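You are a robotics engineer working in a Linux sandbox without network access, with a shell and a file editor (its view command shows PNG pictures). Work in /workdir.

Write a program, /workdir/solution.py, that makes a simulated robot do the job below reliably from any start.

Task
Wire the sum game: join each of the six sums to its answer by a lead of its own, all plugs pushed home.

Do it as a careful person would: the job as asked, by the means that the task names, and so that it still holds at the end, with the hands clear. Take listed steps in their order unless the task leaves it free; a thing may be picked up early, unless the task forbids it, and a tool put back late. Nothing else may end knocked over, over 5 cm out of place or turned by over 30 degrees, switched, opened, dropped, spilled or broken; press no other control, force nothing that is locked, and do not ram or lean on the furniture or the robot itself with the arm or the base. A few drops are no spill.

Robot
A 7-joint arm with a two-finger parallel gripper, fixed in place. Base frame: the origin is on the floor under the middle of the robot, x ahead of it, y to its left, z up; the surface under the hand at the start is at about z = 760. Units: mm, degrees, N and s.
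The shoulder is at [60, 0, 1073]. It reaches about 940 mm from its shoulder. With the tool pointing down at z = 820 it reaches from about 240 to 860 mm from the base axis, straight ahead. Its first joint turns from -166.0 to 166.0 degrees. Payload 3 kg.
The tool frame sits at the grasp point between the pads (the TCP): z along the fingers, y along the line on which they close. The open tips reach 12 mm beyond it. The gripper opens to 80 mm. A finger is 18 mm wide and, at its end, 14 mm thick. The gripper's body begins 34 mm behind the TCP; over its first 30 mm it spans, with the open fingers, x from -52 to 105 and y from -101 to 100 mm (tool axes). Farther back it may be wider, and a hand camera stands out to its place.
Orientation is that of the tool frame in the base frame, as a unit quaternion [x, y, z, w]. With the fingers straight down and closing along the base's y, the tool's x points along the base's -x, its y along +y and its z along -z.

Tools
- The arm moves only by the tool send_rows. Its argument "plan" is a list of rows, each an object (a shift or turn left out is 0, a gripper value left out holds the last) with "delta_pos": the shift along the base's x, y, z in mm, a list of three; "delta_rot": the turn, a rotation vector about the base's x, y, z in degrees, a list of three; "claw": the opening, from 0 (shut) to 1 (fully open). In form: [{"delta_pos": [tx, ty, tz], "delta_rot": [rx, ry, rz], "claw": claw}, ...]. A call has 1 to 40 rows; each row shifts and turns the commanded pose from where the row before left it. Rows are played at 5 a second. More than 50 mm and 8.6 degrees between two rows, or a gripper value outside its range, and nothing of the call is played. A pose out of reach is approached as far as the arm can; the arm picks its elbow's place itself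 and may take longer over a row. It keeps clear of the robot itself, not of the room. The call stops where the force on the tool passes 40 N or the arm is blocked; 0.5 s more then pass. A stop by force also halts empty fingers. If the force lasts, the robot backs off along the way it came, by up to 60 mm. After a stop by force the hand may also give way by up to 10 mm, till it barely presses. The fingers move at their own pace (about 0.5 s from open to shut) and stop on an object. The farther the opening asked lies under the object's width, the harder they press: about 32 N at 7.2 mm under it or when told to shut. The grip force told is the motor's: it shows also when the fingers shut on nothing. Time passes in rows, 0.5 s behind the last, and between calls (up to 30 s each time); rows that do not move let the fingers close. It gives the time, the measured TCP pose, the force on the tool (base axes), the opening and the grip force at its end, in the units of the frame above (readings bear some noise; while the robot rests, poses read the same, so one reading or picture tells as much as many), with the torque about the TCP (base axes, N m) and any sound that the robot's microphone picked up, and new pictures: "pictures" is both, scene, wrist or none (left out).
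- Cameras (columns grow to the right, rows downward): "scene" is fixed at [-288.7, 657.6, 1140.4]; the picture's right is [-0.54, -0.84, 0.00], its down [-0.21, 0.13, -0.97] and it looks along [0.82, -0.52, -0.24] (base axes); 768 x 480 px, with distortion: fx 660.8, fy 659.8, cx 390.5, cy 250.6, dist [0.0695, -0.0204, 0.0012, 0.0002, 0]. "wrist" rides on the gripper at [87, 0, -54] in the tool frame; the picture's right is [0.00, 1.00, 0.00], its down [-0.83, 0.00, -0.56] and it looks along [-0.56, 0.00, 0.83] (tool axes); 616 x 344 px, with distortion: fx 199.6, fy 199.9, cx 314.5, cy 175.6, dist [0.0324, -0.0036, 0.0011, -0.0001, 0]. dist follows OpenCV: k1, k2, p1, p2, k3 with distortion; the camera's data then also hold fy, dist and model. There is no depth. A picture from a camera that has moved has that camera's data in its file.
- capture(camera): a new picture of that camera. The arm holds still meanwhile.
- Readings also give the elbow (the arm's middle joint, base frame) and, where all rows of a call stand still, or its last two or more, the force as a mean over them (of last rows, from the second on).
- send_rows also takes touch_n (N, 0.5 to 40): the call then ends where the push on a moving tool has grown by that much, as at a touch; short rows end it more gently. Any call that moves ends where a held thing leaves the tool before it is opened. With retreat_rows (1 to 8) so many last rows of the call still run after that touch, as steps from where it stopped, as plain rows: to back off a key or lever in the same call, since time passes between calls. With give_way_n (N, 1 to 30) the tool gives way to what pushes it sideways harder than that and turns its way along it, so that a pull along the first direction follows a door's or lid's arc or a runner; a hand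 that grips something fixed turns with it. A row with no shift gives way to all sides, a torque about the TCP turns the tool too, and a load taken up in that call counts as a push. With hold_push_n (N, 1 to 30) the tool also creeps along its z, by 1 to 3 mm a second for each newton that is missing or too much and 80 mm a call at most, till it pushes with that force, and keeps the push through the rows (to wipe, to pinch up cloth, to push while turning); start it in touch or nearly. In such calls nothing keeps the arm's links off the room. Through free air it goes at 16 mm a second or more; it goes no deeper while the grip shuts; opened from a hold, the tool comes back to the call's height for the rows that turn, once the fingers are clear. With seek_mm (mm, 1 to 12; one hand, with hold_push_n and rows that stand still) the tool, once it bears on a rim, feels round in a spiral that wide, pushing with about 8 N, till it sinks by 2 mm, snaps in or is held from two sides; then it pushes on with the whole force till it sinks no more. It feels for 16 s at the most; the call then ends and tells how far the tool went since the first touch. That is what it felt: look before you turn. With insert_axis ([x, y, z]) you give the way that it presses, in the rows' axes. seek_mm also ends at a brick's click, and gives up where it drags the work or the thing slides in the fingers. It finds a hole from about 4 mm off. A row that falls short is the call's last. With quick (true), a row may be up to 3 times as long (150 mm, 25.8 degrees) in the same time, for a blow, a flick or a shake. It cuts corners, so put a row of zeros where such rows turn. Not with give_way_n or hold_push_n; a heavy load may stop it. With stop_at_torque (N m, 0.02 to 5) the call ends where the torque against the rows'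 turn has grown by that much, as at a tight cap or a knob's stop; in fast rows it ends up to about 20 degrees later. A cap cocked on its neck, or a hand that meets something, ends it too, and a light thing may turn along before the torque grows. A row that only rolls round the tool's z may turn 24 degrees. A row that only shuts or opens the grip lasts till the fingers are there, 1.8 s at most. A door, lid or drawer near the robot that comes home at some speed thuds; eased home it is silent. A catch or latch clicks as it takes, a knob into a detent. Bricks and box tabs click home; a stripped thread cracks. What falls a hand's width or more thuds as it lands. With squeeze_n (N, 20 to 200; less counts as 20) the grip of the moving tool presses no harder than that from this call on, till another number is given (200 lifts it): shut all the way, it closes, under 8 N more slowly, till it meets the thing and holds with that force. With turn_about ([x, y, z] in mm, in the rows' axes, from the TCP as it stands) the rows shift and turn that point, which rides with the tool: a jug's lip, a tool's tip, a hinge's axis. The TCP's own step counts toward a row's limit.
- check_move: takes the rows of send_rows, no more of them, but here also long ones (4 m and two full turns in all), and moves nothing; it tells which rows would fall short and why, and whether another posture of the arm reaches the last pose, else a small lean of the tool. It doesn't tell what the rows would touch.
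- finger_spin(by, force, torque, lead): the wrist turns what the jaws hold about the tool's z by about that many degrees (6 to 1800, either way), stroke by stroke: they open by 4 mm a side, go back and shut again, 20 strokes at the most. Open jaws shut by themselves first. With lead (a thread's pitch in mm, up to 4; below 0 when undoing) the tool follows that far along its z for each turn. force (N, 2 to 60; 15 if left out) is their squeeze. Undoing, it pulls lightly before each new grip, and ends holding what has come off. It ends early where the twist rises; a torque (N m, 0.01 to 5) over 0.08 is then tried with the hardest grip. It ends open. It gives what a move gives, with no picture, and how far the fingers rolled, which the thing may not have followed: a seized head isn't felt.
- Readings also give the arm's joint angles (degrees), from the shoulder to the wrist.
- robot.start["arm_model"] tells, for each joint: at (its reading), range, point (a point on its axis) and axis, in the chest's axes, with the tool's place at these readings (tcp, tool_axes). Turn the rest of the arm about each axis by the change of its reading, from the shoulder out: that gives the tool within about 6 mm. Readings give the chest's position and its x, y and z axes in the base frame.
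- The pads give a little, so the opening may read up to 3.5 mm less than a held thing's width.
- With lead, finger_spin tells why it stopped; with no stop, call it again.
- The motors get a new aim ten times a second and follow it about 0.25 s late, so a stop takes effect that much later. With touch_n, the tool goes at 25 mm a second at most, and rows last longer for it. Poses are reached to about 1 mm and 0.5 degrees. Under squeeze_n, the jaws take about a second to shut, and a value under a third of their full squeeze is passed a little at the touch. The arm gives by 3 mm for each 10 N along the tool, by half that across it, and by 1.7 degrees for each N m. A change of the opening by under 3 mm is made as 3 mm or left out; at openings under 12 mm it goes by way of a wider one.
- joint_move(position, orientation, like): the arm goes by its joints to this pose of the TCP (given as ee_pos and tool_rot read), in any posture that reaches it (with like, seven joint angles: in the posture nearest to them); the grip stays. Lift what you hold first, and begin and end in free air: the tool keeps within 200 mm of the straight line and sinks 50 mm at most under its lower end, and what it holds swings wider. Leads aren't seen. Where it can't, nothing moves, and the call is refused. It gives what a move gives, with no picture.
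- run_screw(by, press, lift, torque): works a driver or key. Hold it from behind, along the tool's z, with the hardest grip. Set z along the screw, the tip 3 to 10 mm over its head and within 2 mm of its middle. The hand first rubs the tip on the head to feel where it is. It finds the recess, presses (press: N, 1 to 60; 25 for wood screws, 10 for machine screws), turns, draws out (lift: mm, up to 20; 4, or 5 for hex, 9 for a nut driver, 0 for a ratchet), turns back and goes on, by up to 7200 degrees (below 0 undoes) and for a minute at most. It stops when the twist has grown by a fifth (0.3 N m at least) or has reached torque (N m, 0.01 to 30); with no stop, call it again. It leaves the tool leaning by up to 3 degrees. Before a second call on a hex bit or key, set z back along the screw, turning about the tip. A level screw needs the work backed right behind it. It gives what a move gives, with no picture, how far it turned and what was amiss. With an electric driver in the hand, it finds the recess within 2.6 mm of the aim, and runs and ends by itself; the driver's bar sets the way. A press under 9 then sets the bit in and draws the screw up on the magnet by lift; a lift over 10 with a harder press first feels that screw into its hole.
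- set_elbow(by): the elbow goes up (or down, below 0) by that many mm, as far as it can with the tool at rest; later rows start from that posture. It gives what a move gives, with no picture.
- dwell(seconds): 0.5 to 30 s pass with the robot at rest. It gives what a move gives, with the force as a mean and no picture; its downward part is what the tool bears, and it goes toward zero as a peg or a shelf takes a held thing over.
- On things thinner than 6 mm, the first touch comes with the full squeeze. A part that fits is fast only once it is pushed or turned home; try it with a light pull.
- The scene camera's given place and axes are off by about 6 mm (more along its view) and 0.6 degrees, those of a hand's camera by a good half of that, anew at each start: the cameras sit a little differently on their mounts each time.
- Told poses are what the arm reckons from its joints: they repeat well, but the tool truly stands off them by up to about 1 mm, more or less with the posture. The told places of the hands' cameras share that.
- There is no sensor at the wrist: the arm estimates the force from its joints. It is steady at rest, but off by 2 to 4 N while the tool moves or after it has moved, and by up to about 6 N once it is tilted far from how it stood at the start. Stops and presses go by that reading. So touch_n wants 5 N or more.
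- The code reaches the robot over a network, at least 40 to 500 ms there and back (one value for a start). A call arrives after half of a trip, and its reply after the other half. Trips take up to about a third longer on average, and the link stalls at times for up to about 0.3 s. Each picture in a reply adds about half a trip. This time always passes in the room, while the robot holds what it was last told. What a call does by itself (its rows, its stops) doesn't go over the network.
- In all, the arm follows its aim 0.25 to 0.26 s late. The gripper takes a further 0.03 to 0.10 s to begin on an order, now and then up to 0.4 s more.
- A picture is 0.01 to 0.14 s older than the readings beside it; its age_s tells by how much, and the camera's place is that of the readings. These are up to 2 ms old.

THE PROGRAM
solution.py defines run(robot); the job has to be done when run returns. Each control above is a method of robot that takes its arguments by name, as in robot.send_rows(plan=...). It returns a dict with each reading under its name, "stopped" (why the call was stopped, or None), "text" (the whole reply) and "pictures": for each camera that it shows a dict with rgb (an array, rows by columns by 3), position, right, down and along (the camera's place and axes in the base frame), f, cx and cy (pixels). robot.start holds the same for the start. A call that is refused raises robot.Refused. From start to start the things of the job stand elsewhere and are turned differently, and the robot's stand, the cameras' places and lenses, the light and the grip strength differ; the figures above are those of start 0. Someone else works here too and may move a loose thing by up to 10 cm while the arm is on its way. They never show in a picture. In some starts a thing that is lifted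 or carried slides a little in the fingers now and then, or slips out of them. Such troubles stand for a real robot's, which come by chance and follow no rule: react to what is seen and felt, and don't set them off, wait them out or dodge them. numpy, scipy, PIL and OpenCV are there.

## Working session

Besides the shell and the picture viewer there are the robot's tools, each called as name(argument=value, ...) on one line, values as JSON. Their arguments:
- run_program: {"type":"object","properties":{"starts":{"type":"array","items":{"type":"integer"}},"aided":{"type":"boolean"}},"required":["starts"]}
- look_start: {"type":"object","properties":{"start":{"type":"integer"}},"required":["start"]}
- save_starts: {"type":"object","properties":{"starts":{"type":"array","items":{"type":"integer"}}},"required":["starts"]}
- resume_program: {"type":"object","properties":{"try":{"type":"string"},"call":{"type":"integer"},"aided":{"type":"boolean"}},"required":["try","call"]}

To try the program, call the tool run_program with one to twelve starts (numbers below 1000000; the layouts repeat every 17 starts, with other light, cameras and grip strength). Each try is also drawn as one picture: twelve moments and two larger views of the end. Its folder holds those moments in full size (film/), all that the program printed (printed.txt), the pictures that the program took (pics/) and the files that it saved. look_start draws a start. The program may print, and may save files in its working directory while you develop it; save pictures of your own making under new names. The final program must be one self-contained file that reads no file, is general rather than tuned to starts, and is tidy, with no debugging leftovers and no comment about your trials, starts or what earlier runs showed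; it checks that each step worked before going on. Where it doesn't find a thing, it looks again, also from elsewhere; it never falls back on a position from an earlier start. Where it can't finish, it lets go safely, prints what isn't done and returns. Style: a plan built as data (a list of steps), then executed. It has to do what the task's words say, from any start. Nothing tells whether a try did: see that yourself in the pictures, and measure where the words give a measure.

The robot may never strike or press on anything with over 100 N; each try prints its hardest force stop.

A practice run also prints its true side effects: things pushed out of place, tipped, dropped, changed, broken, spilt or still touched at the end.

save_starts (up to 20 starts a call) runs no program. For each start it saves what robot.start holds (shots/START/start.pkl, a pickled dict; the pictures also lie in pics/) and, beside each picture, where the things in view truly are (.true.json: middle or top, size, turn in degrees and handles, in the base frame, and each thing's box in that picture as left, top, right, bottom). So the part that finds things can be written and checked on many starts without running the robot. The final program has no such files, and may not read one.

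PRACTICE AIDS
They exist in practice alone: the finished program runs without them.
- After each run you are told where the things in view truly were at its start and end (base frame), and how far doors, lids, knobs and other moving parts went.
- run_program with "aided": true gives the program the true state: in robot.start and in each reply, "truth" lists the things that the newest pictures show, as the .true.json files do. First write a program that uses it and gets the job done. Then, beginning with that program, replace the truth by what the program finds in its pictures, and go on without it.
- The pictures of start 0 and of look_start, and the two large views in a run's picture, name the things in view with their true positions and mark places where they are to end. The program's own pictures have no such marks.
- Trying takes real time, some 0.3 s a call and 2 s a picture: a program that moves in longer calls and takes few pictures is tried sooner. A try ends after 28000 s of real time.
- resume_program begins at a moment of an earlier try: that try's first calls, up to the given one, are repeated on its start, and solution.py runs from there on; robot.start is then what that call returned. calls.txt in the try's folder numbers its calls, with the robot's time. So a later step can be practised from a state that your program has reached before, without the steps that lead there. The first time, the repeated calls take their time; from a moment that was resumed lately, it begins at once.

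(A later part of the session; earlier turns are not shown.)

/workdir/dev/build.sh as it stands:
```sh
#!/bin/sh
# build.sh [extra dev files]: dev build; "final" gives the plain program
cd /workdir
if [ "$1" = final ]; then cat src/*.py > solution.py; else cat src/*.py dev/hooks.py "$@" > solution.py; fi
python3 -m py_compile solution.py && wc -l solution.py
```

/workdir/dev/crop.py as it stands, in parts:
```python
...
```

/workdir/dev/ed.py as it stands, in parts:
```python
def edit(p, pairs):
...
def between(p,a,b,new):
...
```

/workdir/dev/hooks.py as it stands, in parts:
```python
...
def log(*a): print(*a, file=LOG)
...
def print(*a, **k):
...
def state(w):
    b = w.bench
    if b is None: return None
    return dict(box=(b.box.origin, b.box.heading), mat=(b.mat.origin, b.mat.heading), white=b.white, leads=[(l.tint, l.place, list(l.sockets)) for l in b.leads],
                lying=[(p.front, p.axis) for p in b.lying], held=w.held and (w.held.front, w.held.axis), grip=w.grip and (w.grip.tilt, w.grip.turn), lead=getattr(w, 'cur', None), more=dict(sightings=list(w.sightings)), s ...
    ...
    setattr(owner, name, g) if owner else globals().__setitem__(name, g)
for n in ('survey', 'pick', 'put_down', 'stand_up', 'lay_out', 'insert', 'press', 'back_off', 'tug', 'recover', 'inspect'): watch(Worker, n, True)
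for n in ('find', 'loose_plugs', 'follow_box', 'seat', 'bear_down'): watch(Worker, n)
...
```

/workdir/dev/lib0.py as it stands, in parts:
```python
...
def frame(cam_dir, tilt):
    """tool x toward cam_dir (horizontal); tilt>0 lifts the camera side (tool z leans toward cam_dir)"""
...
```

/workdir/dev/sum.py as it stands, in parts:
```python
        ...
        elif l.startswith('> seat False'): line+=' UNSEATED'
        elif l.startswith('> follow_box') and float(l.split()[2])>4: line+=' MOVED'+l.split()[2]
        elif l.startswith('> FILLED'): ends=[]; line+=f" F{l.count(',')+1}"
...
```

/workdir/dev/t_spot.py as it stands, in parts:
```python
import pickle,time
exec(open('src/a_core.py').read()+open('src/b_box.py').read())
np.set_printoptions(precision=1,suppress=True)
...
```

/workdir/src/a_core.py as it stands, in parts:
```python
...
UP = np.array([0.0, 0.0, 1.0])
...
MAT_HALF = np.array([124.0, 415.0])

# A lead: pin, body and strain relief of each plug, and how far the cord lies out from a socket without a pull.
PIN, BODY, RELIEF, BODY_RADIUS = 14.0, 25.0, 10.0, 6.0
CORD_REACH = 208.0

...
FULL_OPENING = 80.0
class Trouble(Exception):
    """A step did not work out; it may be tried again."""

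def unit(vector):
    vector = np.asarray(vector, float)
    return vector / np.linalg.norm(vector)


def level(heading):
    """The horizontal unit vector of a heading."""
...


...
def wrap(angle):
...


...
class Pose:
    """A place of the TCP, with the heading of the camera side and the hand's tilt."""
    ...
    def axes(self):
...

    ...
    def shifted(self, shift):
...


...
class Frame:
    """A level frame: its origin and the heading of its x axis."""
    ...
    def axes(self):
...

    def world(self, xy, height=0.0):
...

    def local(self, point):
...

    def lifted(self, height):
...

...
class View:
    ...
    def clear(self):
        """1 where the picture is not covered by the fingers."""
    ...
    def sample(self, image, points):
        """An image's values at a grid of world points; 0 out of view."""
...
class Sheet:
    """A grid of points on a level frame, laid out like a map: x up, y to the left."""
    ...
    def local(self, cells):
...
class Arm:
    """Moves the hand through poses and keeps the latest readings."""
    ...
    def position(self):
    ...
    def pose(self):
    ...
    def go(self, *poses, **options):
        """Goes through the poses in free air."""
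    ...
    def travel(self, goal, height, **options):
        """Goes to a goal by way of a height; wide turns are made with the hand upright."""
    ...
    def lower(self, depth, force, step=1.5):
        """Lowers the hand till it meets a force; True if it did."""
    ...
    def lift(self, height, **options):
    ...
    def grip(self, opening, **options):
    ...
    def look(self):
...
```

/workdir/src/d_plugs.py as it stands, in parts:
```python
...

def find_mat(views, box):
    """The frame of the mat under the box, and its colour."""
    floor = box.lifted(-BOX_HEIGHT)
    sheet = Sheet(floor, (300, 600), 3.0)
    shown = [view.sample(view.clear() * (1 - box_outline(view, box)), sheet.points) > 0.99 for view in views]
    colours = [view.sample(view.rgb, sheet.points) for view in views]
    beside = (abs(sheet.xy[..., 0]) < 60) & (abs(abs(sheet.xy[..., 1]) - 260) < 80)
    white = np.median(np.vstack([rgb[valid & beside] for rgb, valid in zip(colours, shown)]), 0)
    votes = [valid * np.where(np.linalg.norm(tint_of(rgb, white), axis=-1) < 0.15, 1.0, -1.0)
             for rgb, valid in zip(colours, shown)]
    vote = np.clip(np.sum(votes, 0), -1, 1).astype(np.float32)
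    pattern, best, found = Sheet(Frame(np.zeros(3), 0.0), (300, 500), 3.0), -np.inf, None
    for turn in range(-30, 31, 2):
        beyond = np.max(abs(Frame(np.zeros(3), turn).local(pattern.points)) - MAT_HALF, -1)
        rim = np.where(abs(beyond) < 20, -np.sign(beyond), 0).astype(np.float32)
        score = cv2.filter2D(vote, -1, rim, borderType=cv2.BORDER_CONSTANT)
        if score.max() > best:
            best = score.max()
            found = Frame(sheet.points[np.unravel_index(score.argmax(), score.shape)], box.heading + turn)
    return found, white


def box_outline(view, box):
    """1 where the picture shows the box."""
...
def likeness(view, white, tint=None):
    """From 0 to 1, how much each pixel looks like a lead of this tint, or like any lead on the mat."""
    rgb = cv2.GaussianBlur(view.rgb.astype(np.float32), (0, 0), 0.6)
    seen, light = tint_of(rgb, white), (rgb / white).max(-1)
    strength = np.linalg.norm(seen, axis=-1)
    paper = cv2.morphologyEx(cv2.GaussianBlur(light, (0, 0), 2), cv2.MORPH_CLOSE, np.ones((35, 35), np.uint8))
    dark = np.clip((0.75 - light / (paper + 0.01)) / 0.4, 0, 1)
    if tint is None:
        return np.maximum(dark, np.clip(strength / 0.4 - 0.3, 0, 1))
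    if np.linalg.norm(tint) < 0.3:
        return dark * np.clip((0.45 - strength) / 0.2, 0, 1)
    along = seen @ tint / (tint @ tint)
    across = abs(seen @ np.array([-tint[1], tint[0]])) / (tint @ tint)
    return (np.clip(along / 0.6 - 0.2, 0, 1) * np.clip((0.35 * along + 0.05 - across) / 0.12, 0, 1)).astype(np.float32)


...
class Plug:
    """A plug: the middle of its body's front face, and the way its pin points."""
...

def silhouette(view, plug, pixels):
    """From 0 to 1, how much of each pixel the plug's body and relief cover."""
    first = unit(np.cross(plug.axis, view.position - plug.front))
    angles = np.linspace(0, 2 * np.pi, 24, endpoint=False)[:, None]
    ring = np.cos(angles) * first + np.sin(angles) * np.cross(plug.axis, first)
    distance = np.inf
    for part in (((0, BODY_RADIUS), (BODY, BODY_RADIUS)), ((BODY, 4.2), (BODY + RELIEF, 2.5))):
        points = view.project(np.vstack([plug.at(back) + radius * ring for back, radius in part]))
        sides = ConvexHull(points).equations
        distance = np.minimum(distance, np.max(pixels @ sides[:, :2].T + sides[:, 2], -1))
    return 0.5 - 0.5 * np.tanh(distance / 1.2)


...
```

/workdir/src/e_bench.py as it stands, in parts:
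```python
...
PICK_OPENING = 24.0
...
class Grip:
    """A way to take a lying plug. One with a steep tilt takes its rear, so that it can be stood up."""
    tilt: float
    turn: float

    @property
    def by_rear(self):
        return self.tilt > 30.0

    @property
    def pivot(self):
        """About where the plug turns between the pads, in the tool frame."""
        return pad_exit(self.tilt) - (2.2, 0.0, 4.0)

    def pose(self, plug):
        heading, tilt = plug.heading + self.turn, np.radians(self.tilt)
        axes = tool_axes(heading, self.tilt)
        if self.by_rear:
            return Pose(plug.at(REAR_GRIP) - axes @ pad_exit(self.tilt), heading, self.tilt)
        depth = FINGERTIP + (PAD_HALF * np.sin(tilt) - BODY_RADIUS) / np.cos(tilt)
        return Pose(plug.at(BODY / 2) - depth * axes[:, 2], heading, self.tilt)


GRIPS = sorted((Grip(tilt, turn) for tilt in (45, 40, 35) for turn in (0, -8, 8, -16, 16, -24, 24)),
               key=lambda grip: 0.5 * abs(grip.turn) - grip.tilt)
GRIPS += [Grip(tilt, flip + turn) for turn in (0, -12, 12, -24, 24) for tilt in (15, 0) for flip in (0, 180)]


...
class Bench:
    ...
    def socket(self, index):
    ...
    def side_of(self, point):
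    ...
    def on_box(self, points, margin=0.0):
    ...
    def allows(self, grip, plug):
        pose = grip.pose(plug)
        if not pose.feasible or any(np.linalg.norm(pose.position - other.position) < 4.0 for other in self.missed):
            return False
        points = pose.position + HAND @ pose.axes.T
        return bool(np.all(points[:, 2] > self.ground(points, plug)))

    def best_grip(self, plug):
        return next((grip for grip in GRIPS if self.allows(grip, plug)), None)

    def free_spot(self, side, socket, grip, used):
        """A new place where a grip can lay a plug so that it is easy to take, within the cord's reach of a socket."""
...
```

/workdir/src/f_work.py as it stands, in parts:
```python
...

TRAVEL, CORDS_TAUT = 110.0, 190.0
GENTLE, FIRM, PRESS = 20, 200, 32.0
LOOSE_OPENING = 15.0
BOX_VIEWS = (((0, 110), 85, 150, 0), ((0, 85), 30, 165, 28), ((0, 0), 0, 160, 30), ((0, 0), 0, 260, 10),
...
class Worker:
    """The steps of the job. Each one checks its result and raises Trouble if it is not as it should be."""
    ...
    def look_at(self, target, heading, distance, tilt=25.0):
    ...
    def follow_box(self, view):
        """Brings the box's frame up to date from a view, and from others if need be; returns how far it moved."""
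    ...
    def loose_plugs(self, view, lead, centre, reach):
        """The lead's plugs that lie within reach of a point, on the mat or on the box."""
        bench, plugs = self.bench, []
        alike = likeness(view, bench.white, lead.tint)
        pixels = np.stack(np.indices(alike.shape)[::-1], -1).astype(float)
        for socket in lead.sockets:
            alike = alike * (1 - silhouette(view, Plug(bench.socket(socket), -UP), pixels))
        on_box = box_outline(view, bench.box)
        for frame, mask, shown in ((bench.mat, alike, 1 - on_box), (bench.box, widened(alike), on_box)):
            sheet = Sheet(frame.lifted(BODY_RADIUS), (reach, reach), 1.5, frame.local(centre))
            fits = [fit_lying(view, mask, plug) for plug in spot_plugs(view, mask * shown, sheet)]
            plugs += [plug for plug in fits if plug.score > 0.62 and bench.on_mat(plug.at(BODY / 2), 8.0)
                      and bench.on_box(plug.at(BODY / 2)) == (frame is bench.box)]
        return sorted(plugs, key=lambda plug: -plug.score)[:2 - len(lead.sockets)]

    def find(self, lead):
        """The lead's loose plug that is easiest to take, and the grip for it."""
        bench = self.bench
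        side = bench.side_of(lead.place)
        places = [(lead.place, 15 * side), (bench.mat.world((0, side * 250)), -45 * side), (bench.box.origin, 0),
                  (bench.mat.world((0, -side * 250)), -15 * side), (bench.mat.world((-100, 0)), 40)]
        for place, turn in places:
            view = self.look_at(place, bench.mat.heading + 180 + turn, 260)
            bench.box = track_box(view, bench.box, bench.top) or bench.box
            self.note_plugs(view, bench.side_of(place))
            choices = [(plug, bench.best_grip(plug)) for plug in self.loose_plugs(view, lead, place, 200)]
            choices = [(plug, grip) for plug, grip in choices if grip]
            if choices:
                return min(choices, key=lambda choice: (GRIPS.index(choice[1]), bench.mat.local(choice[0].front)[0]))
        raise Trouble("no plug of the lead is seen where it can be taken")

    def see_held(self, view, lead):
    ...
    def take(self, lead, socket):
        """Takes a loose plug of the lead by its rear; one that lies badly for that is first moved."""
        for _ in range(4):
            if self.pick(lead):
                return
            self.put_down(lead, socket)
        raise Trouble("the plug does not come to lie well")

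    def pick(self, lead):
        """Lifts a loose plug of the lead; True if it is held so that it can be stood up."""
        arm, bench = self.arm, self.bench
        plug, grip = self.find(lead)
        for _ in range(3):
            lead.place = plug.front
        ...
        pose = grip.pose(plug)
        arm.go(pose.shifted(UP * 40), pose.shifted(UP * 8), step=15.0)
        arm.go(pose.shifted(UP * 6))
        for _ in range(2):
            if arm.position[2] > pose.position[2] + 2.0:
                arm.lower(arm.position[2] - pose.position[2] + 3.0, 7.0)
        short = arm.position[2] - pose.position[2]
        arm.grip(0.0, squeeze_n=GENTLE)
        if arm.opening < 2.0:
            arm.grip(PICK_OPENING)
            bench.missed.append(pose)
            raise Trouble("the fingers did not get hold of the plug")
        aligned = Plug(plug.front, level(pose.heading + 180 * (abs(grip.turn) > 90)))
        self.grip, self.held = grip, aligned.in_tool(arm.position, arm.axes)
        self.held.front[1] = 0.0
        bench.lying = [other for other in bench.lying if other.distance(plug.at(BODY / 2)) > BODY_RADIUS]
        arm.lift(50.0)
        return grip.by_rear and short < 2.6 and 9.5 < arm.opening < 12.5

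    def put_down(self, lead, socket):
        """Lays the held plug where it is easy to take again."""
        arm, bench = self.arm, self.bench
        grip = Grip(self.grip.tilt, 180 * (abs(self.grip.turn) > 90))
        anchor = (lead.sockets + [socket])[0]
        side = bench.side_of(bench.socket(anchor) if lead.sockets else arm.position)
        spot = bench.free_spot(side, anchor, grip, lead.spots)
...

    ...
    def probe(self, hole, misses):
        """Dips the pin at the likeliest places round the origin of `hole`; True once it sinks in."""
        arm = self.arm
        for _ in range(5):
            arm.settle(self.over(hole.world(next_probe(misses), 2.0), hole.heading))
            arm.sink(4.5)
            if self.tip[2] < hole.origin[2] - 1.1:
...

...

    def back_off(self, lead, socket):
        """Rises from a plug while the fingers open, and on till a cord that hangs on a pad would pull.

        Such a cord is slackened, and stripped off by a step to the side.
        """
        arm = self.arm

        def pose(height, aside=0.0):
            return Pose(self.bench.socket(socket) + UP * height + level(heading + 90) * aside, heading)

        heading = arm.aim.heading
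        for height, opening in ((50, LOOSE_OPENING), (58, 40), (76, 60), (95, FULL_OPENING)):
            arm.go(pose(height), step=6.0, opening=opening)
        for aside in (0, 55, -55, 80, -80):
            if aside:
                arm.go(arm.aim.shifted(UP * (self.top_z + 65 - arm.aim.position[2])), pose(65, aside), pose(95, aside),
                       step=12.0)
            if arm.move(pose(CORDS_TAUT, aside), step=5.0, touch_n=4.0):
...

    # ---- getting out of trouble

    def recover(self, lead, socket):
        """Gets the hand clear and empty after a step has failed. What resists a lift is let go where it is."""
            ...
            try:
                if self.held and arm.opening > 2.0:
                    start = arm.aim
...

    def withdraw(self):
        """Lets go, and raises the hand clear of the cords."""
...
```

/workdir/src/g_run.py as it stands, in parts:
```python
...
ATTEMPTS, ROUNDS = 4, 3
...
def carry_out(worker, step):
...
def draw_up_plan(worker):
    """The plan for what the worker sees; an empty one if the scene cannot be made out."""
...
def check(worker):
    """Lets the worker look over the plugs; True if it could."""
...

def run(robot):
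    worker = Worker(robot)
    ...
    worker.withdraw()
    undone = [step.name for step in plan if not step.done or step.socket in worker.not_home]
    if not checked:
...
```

View /workdir/v/a.png

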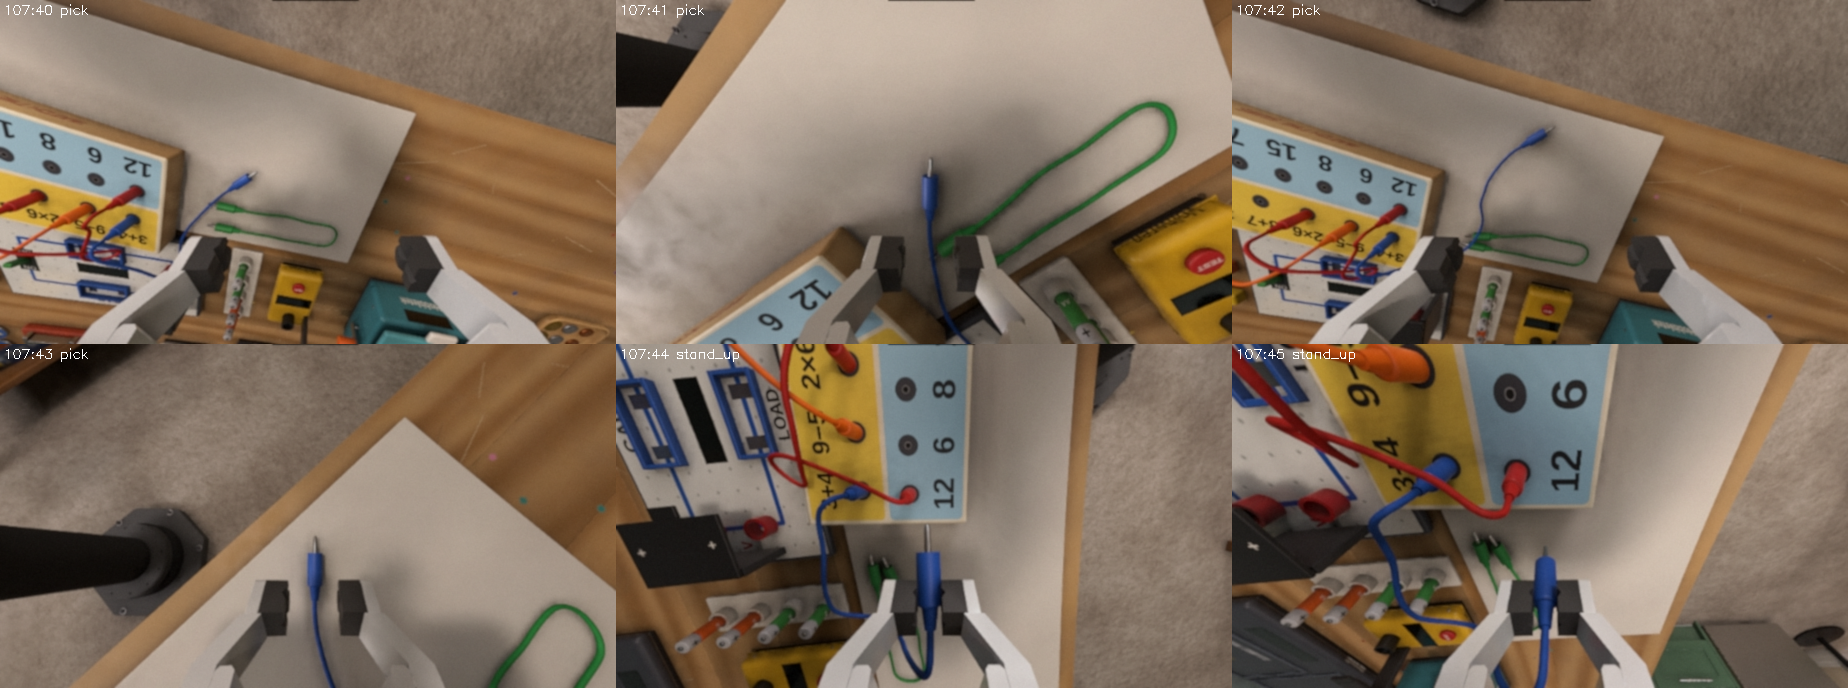

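```bash
cd /workdir; cp -r src dev/src_033; cat > /tmp/p.py <<'EOF'
exec(open('/workdir/dev/ed.py').read())
edit('e_bench.py', [
('''    """A way to take a lying plug. One with a steep tilt takes its rear, so that it can be stood up."""
    tilt: float
    turn: float
''','''    """A way to take a lying plug. One with a steep tilt takes its rear, so that it can be stood up.

    The others only serve to move it, and take hold so far `back` from its front: on its body, or else on its cord.
    """
    tilt: float
    turn: float
    back: float = BODY / 2
'''),
("return Pose(plug.at(BODY / 2) - depth * axes[:, 2], heading, self.tilt)","return Pose(plug.at(self.back) - depth * axes[:, 2], heading, self.tilt)"),
("GRIPS += [Grip(tilt, flip + turn) for turn in (0, -12, 12, -24, 24) for tilt in (15, 0) for flip in (0, 180)]",
 "GRIPS += [Grip(tilt, flip + turn, back) for back in (BODY / 2, BODY + RELIEF + 20, BODY + RELIEF + 30)\n          for turn in (0, -12, 12, -24, 24) for tilt in (15, 0) for flip in (0, 180)]"),
])
edit('f_work.py', [
("TRAVEL, CORDS_TAUT = 110.0, 190.0","TRAVEL, CORDS_SLACK, CORDS_TAUT = 110.0, 80.0, 190.0"),
("grip = Grip(self.grip.tilt, 180 * (abs(self.grip.turn) > 90))","grip = Grip(self.grip.tilt, 180 * (abs(self.grip.turn) > 90), self.grip.back)"),
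("        if arm.opening < 2.0:\n            arm.grip(PICK_OPENING)","        if arm.opening < EMPTY_OPENING:\n            arm.grip(PICK_OPENING)"),
("if self.held and arm.opening > 2.0:","if self.held and arm.opening > EMPTY_OPENING:"),
("LOOSE_OPENING = 15.0","EMPTY_OPENING, LOOSE_OPENING = 1.5, 15.0"),
('''        """The lead's plugs that lie within reach of a point, on the mat or on the box."""
        bench, plugs = self.bench, []
''','''        """The lead's plugs that lie within reach of a point, on the mat or on the box, whose print mimics a dark one."""
        bench, plugs, doubt = self.bench, [], 0.25 * is_grey(lead.tint)
'''),
("        return sorted(plugs, key=lambda plug: -plug.score)[:2 - len(lead.sockets)]",
 "        plugs.sort(key=lambda plug: doubt * bench.on_box(plug.at(BODY / 2)) - plug.score)\n        return plugs[:2 - len(lead.sockets)]"),
])
edit('d_plugs.py', [
("    if np.linalg.norm(tint) < 0.3:\n","    if is_grey(tint):\n"),
("def find_mat(views, box):","def is_grey(tint):\n    return np.linalg.norm(tint) < 0.3\n\n\ndef find_mat(views, box):"),
])
between('f_work.py', "    def back_off(", "    # ---- getting out of trouble", '''    def back_off(self, lead, socket):
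        """Rises from a plug with the fingers nearly shut, so high that a cord that hangs on a pad would pull.

        Such a cord is slackened, and shed by opening the fingers and turning them into line with it.
        """
        arm, foot, heading = self.arm, self.bench.socket(socket), self.arm.aim.heading
        way = np.copysign(1.0, wrap(self.bench.box.heading + 180 - heading))
        for turn in (0, 90, 0, 120, 30):
            arm.go(Pose(foot + UP * CORDS_SLACK, heading + way * turn), step=12.0)
            slack = arm.aim
            if arm.move(slack.shifted(UP * (CORDS_TAUT - CORDS_SLACK)), step=5.0, touch_n=6.0):
                return
            arm.move(slack, step=12.0)
            arm.grip(FULL_OPENING)
        raise Caught("a cord hangs on the hand")

''')
edit('a_core.py', [('''def unit(vector):''','''class Caught(Exception):
    """The hand cannot get free without dragging the work along; nothing more is tried."""


def unit(vector):''')])
between('g_run.py', "def run(robot):", "    undone = [", '''def execute(worker, plan):
    """Carries out the steps that are due, in rounds; True if the plugs could be looked over at the end."""
    checked = False
    for _ in range(ROUNDS):
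        for step in plan:
            if step.due:
                carry_out(worker, step)
        checked = check(worker)
        if checked and all(step.done for step in plan):
            break
    worker.withdraw()
    return checked


def run(robot):
    worker = Worker(robot)
    plan = draw_up_plan(worker)
    try:
        checked = bool(plan) and execute(worker, plan)
    except Caught as trouble:
        print(f"stopping: {trouble}")
        checked = False
''')
EOF
cat dev/ed.py; python3 /tmp/p.py; tail -32 src/g_run.py; awk 'length>120{print FILENAME": "FNR}' src/*.py
cat > dev/x9.py <<'EOF'

_plan = make_plan
def make_plan(bench, pairs): return _plan(bench, pairs)[:2]
def hook_test(w):
    arm, b = w.arm, w.bench
    for side, x0, shift, y in ((-1, 35, 62, 10), (1, 35, 70, 10), (-1, -20, -62, -30), (1, -20, -70, -50), (1, 35, 62, -40), (-1, -20, -62, 15)):
        heading = b.box.heading + side * 90
        def at(x, y, z): return Pose(b.box.world((x, y), z), heading)
        log('== HOOKTEST', side, x0, shift, y)
        try:
            w.travel(at(x0, y, 60), opening=80)
            arm.go(at(x0, y, 15), step=6.0)
            arm.go(at(x0 - shift, y, 15), step=6.0)
            arm.go(at(x0 - shift, y, 45), step=6.0); arm.grip(15); arm.look()
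            b.socket = lambda i: b.box.world((x0 - shift, y))
            try: w.back_off(b.leads[0], 0)
            finally: del b.socket
        except (Trouble, Caught) as t: print('T', t)
        w.follow_box(w.look_at(b.box.origin, b.box.heading + 180, 230, 15))
    for side, back in ((1, 12), (-1, 20)):
        lead = min((l for l in b.leads if not l.sockets and b.side_of(l.place) == side), key=lambda l: b.mat.local(l.place)[0])
        try:
            plug, _ = w.find(lead)
            log('== PARTTEST', side)
            p = Pose(plug.at(back) + UP * 8.5 - level(b.mat.heading) * 24, b.mat.heading + 180)
            w.travel(p, opening=0)
            arm.go(p.shifted(level(b.mat.heading) * 37), step=4.0)
            arm.lift(60)
            w.take(lead, 0 if side > 0 else 5)
            w.put_down(lead, 0 if side > 0 else 5)
        except Trouble as t:
            print('T', t); w.recover(lead, 0 if side > 0 else 5)
_move = Arm.move
def move(s, *a, **k):
    r = _move(s, *a, **k)
    if k.get('touch_n') == 6.0: s.look()
    return r
Arm.move = move
Worker.inspect = hook_test
EOF
dev/build.sh dev/x9.py
```

```text
def edit(p, pairs):
    p='/workdir/src/'+p; s=open(p).read()
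    for a,b in pairs:
        assert s.count(a)==1,(a,s.count(a)); s=s.replace(a,b)
    open(p,'w').write(s)
def between(p,a,b,new):
    p='/workdir/src/'+p; s=open(p).read(); i=s.index(a); j=s.index(b,i); open(p,'w').write(s[:i]+new+s[j:])
        return True
    except Trouble as trouble:
        print(f"checking the plugs: {trouble}")
        return False


def execute(worker, plan):
    """Carries out the steps that are due, in rounds; True if the plugs could be looked over at the end."""
    checked = False
    for _ in range(ROUNDS):
        for step in plan:
            if step.due:
                carry_out(worker, step)
        checked = check(worker)
        if checked and all(step.done for step in plan):
            break
    worker.withdraw()
    return checked


def run(robot):
    worker = Worker(robot)
    plan = draw_up_plan(worker)
    try:
        checked = bool(plan) and execute(worker, plan)
    except Caught as trouble:
        print(f"stopping: {trouble}")
        checked = False
    undone = [step.name for step in plan if not step.done or step.socket in worker.not_home]
    if not checked:
        undone.append("the last look at the plugs" if plan else "all the sums")
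    print(f"Not done: {', '.join(undone)}." if undone else "All sums are joined to their answers.")
src/f_work.py: 108
1757 solution.py
```

```bash
cd /workdir; cat > /tmp/p.py <<'EOF'
exec(open('/workdir/dev/ed.py').read())
edit('f_work.py', [('''"""The lead's plugs that lie within reach of a point, on the mat or on the box, whose print mimics a dark one."""''',
'''"""The lead's plugs within reach of a point, on the mat or on the box, whose print can mimic a black one."""''')])
EOF
python3 /tmp/p.py; dev/build.sh dev/x9.py
```

```text
1757 solution.py
```

run_program(starts=[206,217,209])

```text
start 206: the program ran to its end; ended at 628 s after 340 calls; force stops 0; side effects: none; picture: runs/034_start206/film.png
truly, at the start (base frame, mm): red lead middle [50.0, 584.0, 772.0]; red plug middle [108.0, 501.0, 775.0], turned 150.0 degrees; red plug middle [135.0, 528.0, 775.0], turned -144.0 degrees; blue lead middle [104.0, 639.0, 772.0]; blue plug middle [161.0, 556.0, 775.0], turned -157.0 degrees; blue plug middle [188.0, 583.0, 775.0], turned 127.0 degrees; green lead middle [157.0, 693.0, 772.0]; green plug middle [215.0, 610.0, 775.0], turned 61.0 degrees; green plug middle [241.0, 637.0, 775.0], turned -146.0 degrees; orange lead middle [499.0, 143.0, 772.0]; orange plug middle [415.0, 199.0, 775.0], turned -168.0 degrees; orange plug middle [442.0, 226.0, 775.0], turned 58.0 degrees; purple lead middle [553.0, 197.0, 772.0]; purple plug middle [469.0, 253.0, 775.0], turned -168.0 degrees; purple plug middle [495.0, 280.0, 775.0], turned 58.0 degrees; black lead middle [606.0, 251.0, 772.0]
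truly, at the end (base frame, mm): red lead middle [56.0, 588.0, 772.0]; red plug middle [129.0, 520.0, 775.0], turned -139.0 degrees; red plug middle [137.0, 530.0, 775.0], turned 70.0 degrees; blue lead middle [104.0, 639.0, 772.0]; blue plug middle [161.0, 556.0, 775.0], turned -157.0 degrees; blue plug middle [188.0, 583.0, 775.0], turned 127.0 degrees; green lead middle [157.0, 693.0, 772.0]; green plug middle [215.0, 610.0, 775.0], turned 61.0 degrees; green plug middle [241.0, 637.0, 775.0], turned -146.0 degrees; orange lead middle [391.0, 445.0, 868.0]; orange plug middle [439.0, 343.0, 816.0], turned -43.0 degrees; orange plug middle [307.0, 498.0, 816.0], turned -151.0 degrees; purple lead middle [556.0, 202.0, 772.0]; purple plug middle [488.0, 274.0, 775.0], turned 51.0 degrees; purple plug middle [497.0, 282.0, 775.0], turned -148.0 degrees; black lead middle [606.0, 251.0, 772.0]
T no plug of the lead is seen where it can be taken
T no plug of the lead is seen where it can be taken
All sums are joined to their answers.

start 217: the program ran to its end; ended at 574 s after 321 calls; force stops 0; side effects: none; picture: runs/034_start217/film.png
truly, at the start (base frame, mm): red lead middle [101.0, 688.0, 772.0]; red plug middle [158.0, 604.0, 775.0], turned 121.0 degrees; red plug middle [185.0, 631.0, 775.0], turned -143.0 degrees; blue lead middle [155.0, 741.0, 772.0]; blue plug middle [212.0, 658.0, 775.0], turned -160.0 degrees; blue plug middle [239.0, 685.0, 775.0], turned 152.0 degrees; green lead middle [209.0, 795.0, 772.0]; green plug middle [266.0, 712.0, 775.0], turned 57.0 degrees; green plug middle [292.0, 739.0, 775.0], turned -145.0 degrees; orange lead middle [546.0, 243.0, 772.0]; orange plug middle [463.0, 299.0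, 775.0], turned -160.0 degrees; orange plug middle [490.0, 326.0, 775.0], turned 56.0 degrees; purple lead middle [600.0, 296.0, 772.0]; purple plug middle [517.0, 353.0, 775.0], turned -159.0 degrees; purple plug middle [543.0, 380.0, 775.0], turned 56.0 degrees; black lead middle [654.0, 350.0, 772.0]
truly, at the end (base frame, mm): red lead middle [107.0, 691.0, 772.0]; red plug middle [179.0, 623.0, 775.0], turned -135.0 degrees; red plug middle [187.0, 633.0, 775.0], turned 59.0 degrees; blue lead middle [155.0, 741.0, 772.0]; blue plug middle [212.0, 658.0, 775.0], turned -160.0 degrees; blue plug middle [239.0, 685.0, 775.0], turned 152.0 degrees; green lead middle [209.0, 795.0, 772.0]; green plug middle [266.0, 712.0, 775.0], turned 57.0 degrees; green plug middle [292.0, 739.0, 775.0], turned -145.0 degrees; orange lead middle [438.0, 539.0, 888.0]; orange plug middle [493.0, 446.0, 816.0], turned -46.0 degrees; orange plug middle [356.0, 597.0, 816.0], turned -145.0 degrees; purple lead middle [604.0, 302.0, 772.0]; purple plug middle [535.0, 374.0, 775.0], turned 55.0 degrees; purple plug middle [545.0, 381.0, 775.0], turned -158.0 degrees; black lead middle [654.0, 350.0, 772.0]
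T no plug of the lead is seen where it can be taken
T no plug of the lead is seen where it can be taken
All sums are joined to their answers.

start 209: the program ran to its end; ended at 559 s after 327 calls; force stops 0; side effects: none; picture: runs/034_start209/film.png
truly, at the start (base frame, mm): red lead middle [508.0, 565.0, 772.0]; red plug middle [489.0, 466.0, 775.0], turned 76.0 degrees; red plug middle [527.0, 466.0, 775.0], turned 172.0 degrees; blue lead middle [583.0, 565.0, 772.0]; blue plug middle [565.0, 466.0, 775.0], turned 155.0 degrees; blue plug middle [603.0, 466.0, 775.0], turned 107.0 degrees; green lead middle [660.0, 565.0, 772.0]; green plug middle [641.0, 466.0, 775.0], turned 12.0 degrees; green plug middle [679.0, 466.0, 775.0], turned 170.0 degrees; orange lead middle [508.0, -65.0, 772.0]; orange plug middle [489.0, 35.0, 775.0], turned 155.0 degrees; orange plug middle [527.0, 35.0, 775.0], turned 11.0 degrees; purple lead middle [584.0, -65.0, 772.0]; purple plug middle [565.0, 35.0, 775.0], turned 156.0 degrees; purple plug middle [603.0, 35.0, 775.0], turned 11.0 degrees; black lead middle [660.0, -64.0, 772.0]
truly, at the end (base frame, mm): red lead middle [514.0, 561.0, 772.0]; red plug middle [519.0, 462.0, 775.0], turned 177.0 degrees; red plug middle [534.0, 464.0, 775.0], turned 170.0 degrees; blue lead middle [583.0, 565.0, 772.0]; blue plug middle [565.0, 466.0, 775.0], turned 155.0 degrees; blue plug middle [603.0, 466.0, 775.0], turned 107.0 degrees; green lead middle [660.0, 565.0, 772.0]; green plug middle [641.0, 466.0, 775.0], turned 12.0 degrees; green plug middle [679.0, 466.0, 775.0], turned 170.0 degrees; orange lead middle [651.0, 216.0, 887.0]; orange plug middle [636.0, 104.0, 816.0], turned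 -86.0 degrees; orange plug middle [630.0, 308.0, 816.0], turned 174.0 degrees; purple lead middle [590.0, -64.0, 772.0]; purple plug middle [593.0, 35.0, 775.0], turned 4.0 degrees; purple plug middle [606.0, 35.0, 775.0], turned 171.0 degrees; black lead middle [660.0, -64.0, 772.0]
T the fingers did not get hold of the plug
T no plug of the lead is seen where it can be taken
All sums are joined to their answers.
```

```bash
cd /workdir; for s in 206 217 209; do echo "--- $s"; grep "HOOKTEST\|to6\|follow_box\|PARTTEST\|loose_plugs\|> find" runs/034_start$s/log.txt | sed -n '9,$p' | sed 's/.*p\[[^,]*, [^,]*, \([0-9]*\).*to6 stop.*/STOP\1/; s/.*to6.*/free/; s/  > follow_box/mv/' | tr '\n' ' ' | sed 's/== /\n/g' | cut -c1-700; echo; done; grep -n "pic v\|PARTTEST" runs/034_start209/log.txt | tail -13 | tr '\n' ' '
```

```text
--- 206
  > loose_plugs [Plug([ -92.8 -310.5] z-29.5 h-140 s0.87)] mv 0.48 mv 0.07 free 
HOOKTEST -1 35 62 10 STOP919 STOP941 free mv 13.15 
HOOKTEST 1 35 70 10 STOP928 STOP918 free mv 28.39 
HOOKTEST -1 -20 -62 -30 STOP941 free mv 3.47 
HOOKTEST 1 -20 -70 -50 STOP938 free mv 21.86 
HOOKTEST 1 35 62 -40 STOP944 free mv 6.84 
HOOKTEST -1 -20 -62 15 STOP934 free mv 19.47   > loose_plugs [Plug([-96.1 224.3] z-29.5 h-98 s0.82), Plug([-58.8 219. ] z-29.5 h-98 s0.82)]   > find [Plug([-96.1 224.3] z-29.5 h-98 s0.82), Grip(tilt=45, turn=0, back=12.5)] 
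PARTTEST 1   > loose_plugs []   > loose_plugs []   > loose_plugs []   > loose_plugs []   > loose_plugs []   > loose_plugs [Plug([ -75.  -193.8] z-29.5 h83 s0.84), Plug([ -37.5 -198.6] z-29.5 h83 s0.82)]   > find [Plug([ -75.  -193.8] z-29.5 h83 s0.84), Grip(tilt=45, turn=0, back=12.5)] 
PARTTEST -1   > loose_plugs []   > loose_plugs []   > loose_plugs []   > loose_plugs []   > loose_plugs [] 

--- 217
  > loose_plugs [Plug([ -97.3 -306.4] z-29.5 h-140 s0.88)] mv 1.11 mv 1.04 free 
HOOKTEST -1 35 62 10 STOP916 STOP917 free mv 13.77 
HOOKTEST 1 35 70 10 free mv 14.16 
HOOKTEST -1 -20 -62 -30 free mv 0.15 
HOOKTEST 1 -20 -70 -50 STOP934 free mv 33.80 
HOOKTEST 1 35 62 -40 STOP943 free mv 7.41 
HOOKTEST -1 -20 -62 15 STOP933 free mv 0.45   > loose_plugs [Plug([-50.9 222.4] z-29.5 h-100 s0.82), Plug([-88.1 228.7] z-29.5 h-100 s0.82)]   > find [Plug([-88.1 228.7] z-29.5 h-100 s0.82), Grip(tilt=45, turn=0, back=12.5)] 
PARTTEST 1   > loose_plugs []   > loose_plugs []   > loose_plugs []   > loose_plugs []   > loose_plugs []   > loose_plugs [Plug([ -82.3 -189.6] z-29.5 h81 s0.84), Plug([ -45.  -195.7] z-29.5 h81 s0.84)]   > find [Plug([ -82.3 -189.6] z-29.5 h81 s0.84), Grip(tilt=45, turn=0, back=12.5)] 
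PARTTEST -1   > loose_plugs []   > loose_plugs []   > loose_plugs []   > loose_plugs []   > loose_plugs [] 

--- 209
  > loose_plugs [Plug([ -94.5 -311.6] z-29.5 h-143 s0.88)] mv 0.76 mv 0.42 free 
HOOKTEST -1 35 62 10 STOP920 STOP924 free mv 23.53 
HOOKTEST 1 35 70 10 free mv 14.12 
HOOKTEST -1 -20 -62 -30 free mv 0.07 
HOOKTEST 1 -20 -70 -50 STOP944 free mv 52.25 
HOOKTEST 1 35 62 -40 STOP942 free mv 0.74 
HOOKTEST -1 -20 -62 15 STOP935 free mv 4.17   > loose_plugs [Plug([-78.9 251.7] z-29.5 h-104 s0.82), Plug([-42.4 242.5] z-29.5 h-105 s0.82)]   > find [Plug([-78.9 251.7] z-29.5 h-104 s0.82), Grip(tilt=45, turn=0, back=12.5)] 
PARTTEST 1   > loose_plugs []   > loose_plugs [Plug([-45.8 242.3] z-29.5 h-90 s0.64)]   > find [Plug([-45.8 242.3] z-29.5 h-90 s0.64), Grip(tilt=45, turn=0, back=12.5)]   > loose_plugs [Plug([-46.7 242.6] z-29.5 h-92 s0.71), Plug([-40.9 241.9] z-29.5 h-105 s0.70)]   > loose_plugs [Plug([-105.2 -165.9] z-29.5 h76 s0.84), Plug([ -69.  -175.2] z-29.5 h77 s0.83)]   > find [Plug([-105.2 -165.9] z-29.5 h76 s0.84), Grip(tilt=45, turn=0, back=12.5)] 
PARTTEST -1   > loose_plugs []   > loose_plugs []   > loose_plugs []   > loose_plugs []   > loose_plugs [] 

298:   #279 pic v048 301:   #282 pic v049 304:== PARTTEST 1 310:   #288 pic v050 313:   #291 pic v051 317:   #294 pic v052 330:   #305 pic v053 333:== PARTTEST -1 339:   #311 pic v054 342:   #314 pic v055 345:   #317 pic v056 348:   #320 pic v057 351:   #323 pic v058 
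```

```bash
cd /workdir; python3 dev/crop.py a 3 1.0 0,0,616,344 034_start209 50 52 54 034_start206 $(grep -A8 "PARTTEST" runs/034_start206/log.txt | grep -o "pic v[0-9]*" | cut -c6-) 25
```

```text
(no output)
```

View /workdir/v/a.png

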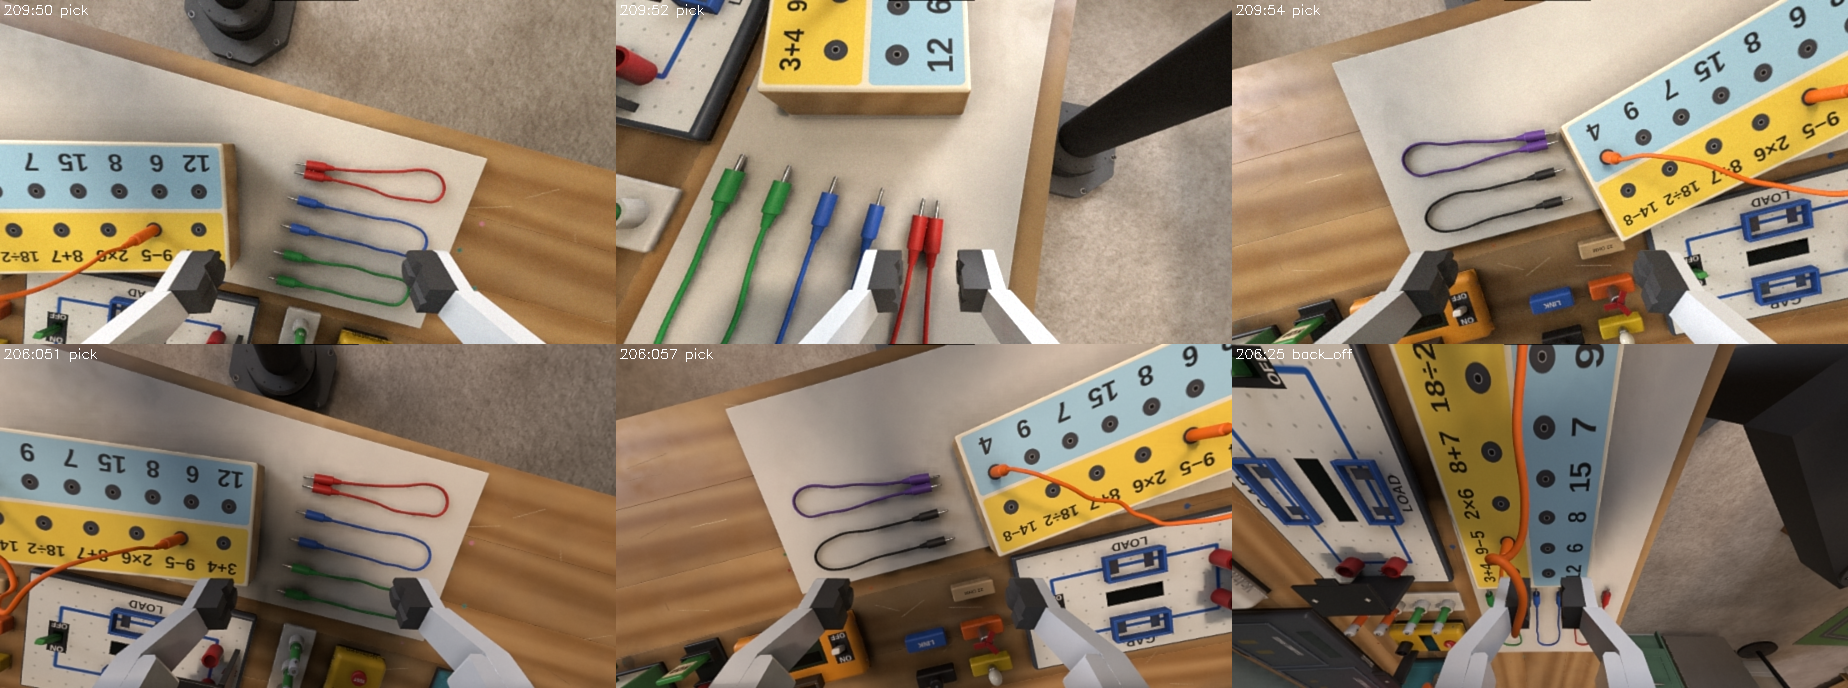

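```bash
cd /workdir; cp dev/src_033/e_bench.py src/e_bench.py; cat dev/off.py; cat > /tmp/p.py <<'EOF'
exec(open('/workdir/dev/ed.py').read())
edit('d_plugs.py', [("def silhouette(view, plug, pixels):", '''def spot_cord(view, alike, any_lead, sheet):
    """The bits of a cord that lie in a sheet's plane with room for the fingers, each as a plug in its place."""
    own, others = (view.sample(image * view.clear(), sheet.points) for image in (alike, any_lead))
    pattern, bits = Sheet(Frame(np.zeros(3), 0.0), (27, 27), sheet.step), []
    for heading in range(0, 180, 10):
        ahead, aside = np.moveaxis(abs(Frame(np.zeros(3), heading).local(pattern.points)), -1, 0)
        line, flanks = (ahead < 11) & (aside < 1.5), (ahead < 11) & (aside > 5.5) & (aside < 23)
        cord, clutter = (cv2.filter2D(seen, -1, part / part.sum()) for seen, part in ((own, line), (others, flanks)))
        axis = level(sheet.frame.heading + heading)
        bits += [Plug(point + UP * (BODY_RADIUS - CORD_RADIUS) + axis * BODY / 2, axis)
                 for point in sheet.points[(cord > 0.7) & (clutter < 0.04)]]
    return bits


def silhouette(view, plug, pixels):''')])
edit('a_core.py', [("CORD_REACH = 208.0", "CORD_RADIUS, CORD_REACH = 2.0, 208.0"),
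("# A lead: pin, body and strain relief of each plug, and how far the cord lies out from a socket without a pull.",
 "# A lead: pin, body and strain relief of each plug; its cord, and how far that lies out from a socket without a pull.")])
edit('e_bench.py', [('''    def best_grip(self, plug):
        return next((grip for grip in GRIPS if self.allows(grip, plug)), None)''','''    def best_grip(self, plug, grips=GRIPS):
        return next((grip for grip in grips if self.allows(grip, plug)), None)'''),
('''GRIPS = sorted((Grip(tilt, turn) for tilt in (45, 40, 35) for turn in (0, -8, 8, -16, 16, -24, 24)),
               key=lambda grip: 0.5 * abs(grip.turn) - grip.tilt)
GRIPS += [Grip(tilt, flip + turn) for turn in (0, -12, 12, -24, 24) for tilt in (15, 0) for flip in (0, 180)]
''','''REAR_GRIPS = sorted((Grip(tilt, turn) for tilt in (45, 40, 35) for turn in (0, -8, 8, -16, 16, -24, 24)),
                    key=lambda grip: 0.5 * abs(grip.turn) - grip.tilt)
FLAT_GRIPS = [Grip(tilt, flip + turn) for turn in (0, -12, 12, -24, 24) for tilt in (15, 0) for flip in (0, 180)]
GRIPS = tuple(REAR_GRIPS + FLAT_GRIPS)
''')])
edit('f_work.py', [
("grip = Grip(self.grip.tilt, 180 * (abs(self.grip.turn) > 90), self.grip.back)","grip = Grip(self.grip.tilt, 180 * (abs(self.grip.turn) > 90))"),
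('''        """The lead's loose plug that is easiest to take, and the grip for it."""''','''        """The lead's loose plug that is easiest to take, and the grip for it; None if there is no such plug."""'''),
('''        raise Trouble("no plug of the lead is seen where it can be taken")
''','''        return None
'''),
('''            if self.pick(lead):
                return
            self.put_down(lead, socket)
        raise Trouble("the plug does not come to lie well")

    def pick(self, lead):
        """Lifts a loose plug of the lead; True if it is held so that it can be stood up."""
        arm, bench = self.arm, self.bench
        plug, grip = self.find(lead)
''','''            choice = self.find(lead)
            if choice is None:
                self.draw_out(lead, socket)
            elif self.pick(lead, *choice):
                return
            else:
                self.put_down(lead, socket)
        raise Trouble("the plug does not come to lie well")

    def draw_out(self, lead, socket):
        """Drags a lead by its cord towards free room, for its plugs lie too close to something to be taken."""
        arm, bench = self.arm, self.bench
        side = bench.side_of(lead.place)
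        sheet = Sheet(bench.mat.lifted(CORD_RADIUS), MAT_HALF / (1, 2) - 3, 1.5, (0, side * MAT_HALF[1] / 2))
        view = self.look_at(bench.mat.world((0, side * 260)), bench.mat.heading + 180 + 15 * side, 220)
        bits = spot_cord(view, likeness(view, bench.white, lead.tint) * (1 - box_outline(view, bench.box)),
                         likeness(view, bench.white), sheet)
        goal = bench.free_spot(side, (lead.sockets + [socket])[0], FLAT_GRIPS[0], lead.spots)
        bits.sort(key=lambda bit: np.linalg.norm(bit.at(BODY / 2) - [lead.place, goal.front], axis=1) @ (1.0, 0.3))
        bit = next((bit for bit in bits if bench.best_grip(bit, FLAT_GRIPS)), None)
        if bit is None:
            raise Trouble("no part of the lead is seen where it can be taken")
        lead.spots.append(goal)
        self.pinch(bench.best_grip(bit, FLAT_GRIPS).pose(bit), LOOSE_OPENING)
        arm.lift(15.0)
        arm.move(arm.aim.shifted(unit(goal.front - bit.at(BODY / 2)) * 70.0), step=5.0, touch_n=6.0)
        arm.grip(PICK_OPENING)
        arm.lift(50.0)

    def pinch(self, pose, opening):
        """Lowers the fingers till they bear on the ground and shuts them; returns how far above the pose they are."""
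        arm = self.arm
        if np.linalg.norm((pose.position - arm.position)[:2]) > 20.0 or abs(arm.opening - opening) > 3.0:
            self.travel(pose.shifted(UP * 60), opening=opening)
        arm.go(pose.shifted(UP * 40), pose.shifted(UP * 8), step=15.0)
        arm.go(pose.shifted(UP * 6))
        for _ in range(2):
            if arm.position[2] > pose.position[2] + 2.0:
                arm.lower(arm.position[2] - pose.position[2] + 3.0, 7.0)
        short = arm.position[2] - pose.position[2]
        arm.grip(0.0, squeeze_n=GENTLE)
        if arm.opening < EMPTY_OPENING:
            arm.grip(opening)
            self.bench.missed.append(pose)
            raise Trouble("the fingers did not get hold of the lead")
        return short

    def pick(self, lead, plug, grip):
        """Lifts a loose plug of the lead; True if it is held so that it can be stood up."""
        arm, bench = self.arm, self.bench
'''),
])
between('f_work.py', "        pose = grip.pose(plug)\n        arm.go(pose.shifted(UP * 40)", "        aligned = Plug(", "        pose = grip.pose(plug)\n        short = self.pinch(pose)\n")
edit('f_work.py', [
('''    def pinch(self, pose, opening):''','''    def pinch(self, pose):'''),
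('''        arm = self.arm
        if np.linalg.norm((pose.position - arm.position)[:2]) > 20.0 or abs(arm.opening - opening) > 3.0:
            self.travel(pose.shifted(UP * 60), opening=opening)
''','''        arm = self.arm
'''),
("            arm.grip(opening)\n            self.bench.missed","            arm.grip(PICK_OPENING)\n            self.bench.missed"),
("        self.pinch(bench.best_grip(bit, FLAT_GRIPS).pose(bit), LOOSE_OPENING)\n",
 "        pose = bench.best_grip(bit, FLAT_GRIPS).pose(bit)\n        self.travel(pose.shifted(UP * 60), opening=LOOSE_OPENING)\n        self.pinch(pose)\n"),
])
EOF
python3 /tmp/p.py; awk 'length>120{print FILENAME": "FNR}' src/*.py; sed -i "s/for n in ('survey', 'pick', /for n in ('survey', 'take', 'draw_out', 'pick', /" dev/hooks.py; dev/build.sh; cat dev/sum.py
```

```text
# offline helpers: load src + saved views
import sys, glob, pickle, os
for f in sorted(glob.glob('/workdir/src/*.py')): exec(compile(open(f).read(), f, 'exec'))
np.set_printoptions(precision=2, suppress=True, linewidth=170)
def load(path, mount=None):
    d = pickle.load(open(path, 'rb')); c = dict(d['cam']); c['rgb'] = cv2.imdecode(d['cam']['rgb'], 1)
    v = View(c, d['reading'], d['mount'] if mount is None else mount); v.truth = d['truth']; v.extra = d
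    return v
STARTS = [1,2,3,4,5,6,7,8,9,13,14,16]
def survey(s):
    V = [load(f'/workdir/runs/011_start{s}/v{i:03d}.pkl', np.zeros(6)) for i in range(9)]
    p = f'/workdir/runs/011_start{s}/cal.pkl'
    if not os.path.exists(p):
        box = spot_box(V[0], 805.); D = find_discs(V[0], box); box = fit_frame(SOCKETS[list(D)], np.array(list(D.values())))
        for _ in range(2): m, box, e = calibrate(V[2:8], box)
        pickle.dump((m, box.origin, box.heading), open(p, 'wb'))
    m, o, h = pickle.load(open(p, 'rb'))
    for v in V: v.remount(m)
    return V, Frame(o, h)
def save(name, im): cv2.imwrite(f'/workdir/v/{name}.png', np.clip(im, 0, 255).astype(np.uint8)[..., ::-1] if im.ndim == 3 else np.clip(im, 0, 255).astype(np.uint8))
1759 solution.py
# sum.py [-a] run... : one line for each step (only the eventful ones without -a)
import sys,re
ALL='-a' in sys.argv
def show(line):
    if line and (ALL or re.search(r'!![^!]|DOWN|HOOK|COMB|CLASP|MOVED|tug|m[4-9]|m1\d|UNSE|P\S+ P|s\S+ s-?\d|END', line)): print(line[:420])
for run in [a for a in sys.argv[1:] if a!='-a']:
    print('---',run); line=''; ends=[]
    for l in open(f'/workdir/runs/{run}/log.txt'):
        l=l.strip()
        m=re.match(r'== (\w+) .*?(Lead\d)?.*#(\d+)',l)
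        if m:
            n=m[1]
            if n in('pick','inspect') and ' ins' in line: show(line); line=''
            if n=='pick': line+=f' pick#{m[3]}'
            elif n=='put_down': line+=' DOWN'
            elif n=='insert': line+=f" ins{re.search(r', (\d+)\]',l)[1]}#{m[3]}"
            elif n not in('stand_up','lay_out','press','back_off','survey','recover'): line+=f' {n.upper() if n=="inspect" else n}#{m[3]}'
        elif l.startswith('> find'):
            m=re.search(r'Plug\(\[ *(\S+) +(\S+) *\] z(\S+) h(\S+) .*tilt=(\d+), turn=(-?\d+)',l)
            if m: line+=f'({float(m[1]):.0f},{float(m[2]):.0f},{m[4]}{"^" if float(m[3])>0 else ""} g{m[5]}/{m[6]})'
        elif l.startswith('> gauged'): line+=' a'+re.search(r' a(\S+)',l)[1]
        elif l.startswith('> PROBES'): line+=' m'+l.split()[2]+('x' if 'False' in l else '')
        elif l.startswith('> PUSH'): line+=(' s' if float(l.split()[2])<20 else ' P')+l.split()[3]
        elif l.startswith('> CLASP') and not l.startswith('> CLASP True 1 '): line+=' CLASP'+l.split()[2][0]+l.split()[3]
        elif l.startswith('> seat False'): line+=' UNSEATED'
        elif l.startswith('> follow_box') and float(l.split()[2])>4: line+=' MOVED'+l.split()[2]
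        elif l.startswith('> FILLED'): ends=[]; line+=f" F{l.count(',')+1}"
        elif l.startswith('> END'):
            m=re.search(r'END (\w+) plug (\d+) \[ *(\S+) +(\S+) *\] (\S+)',l)
            ends.append(f'{m[1][:3]}{m[2]}:{m[5]}'+('' if abs(float(m[3]))+abs(float(m[4]))<4 else '?'))
        elif l.startswith('!!'): line+=' !!'+l.split(': ',1)[-1].replace('the ','')[:22]
        elif ' to4 stopped' in l: line+=' HOOK'
        elif l.startswith('> COMB'): line+=' COMB'
        elif 'Error' in l: line+=' '+l
    show(line); print('  ',' '.join(ends))
```

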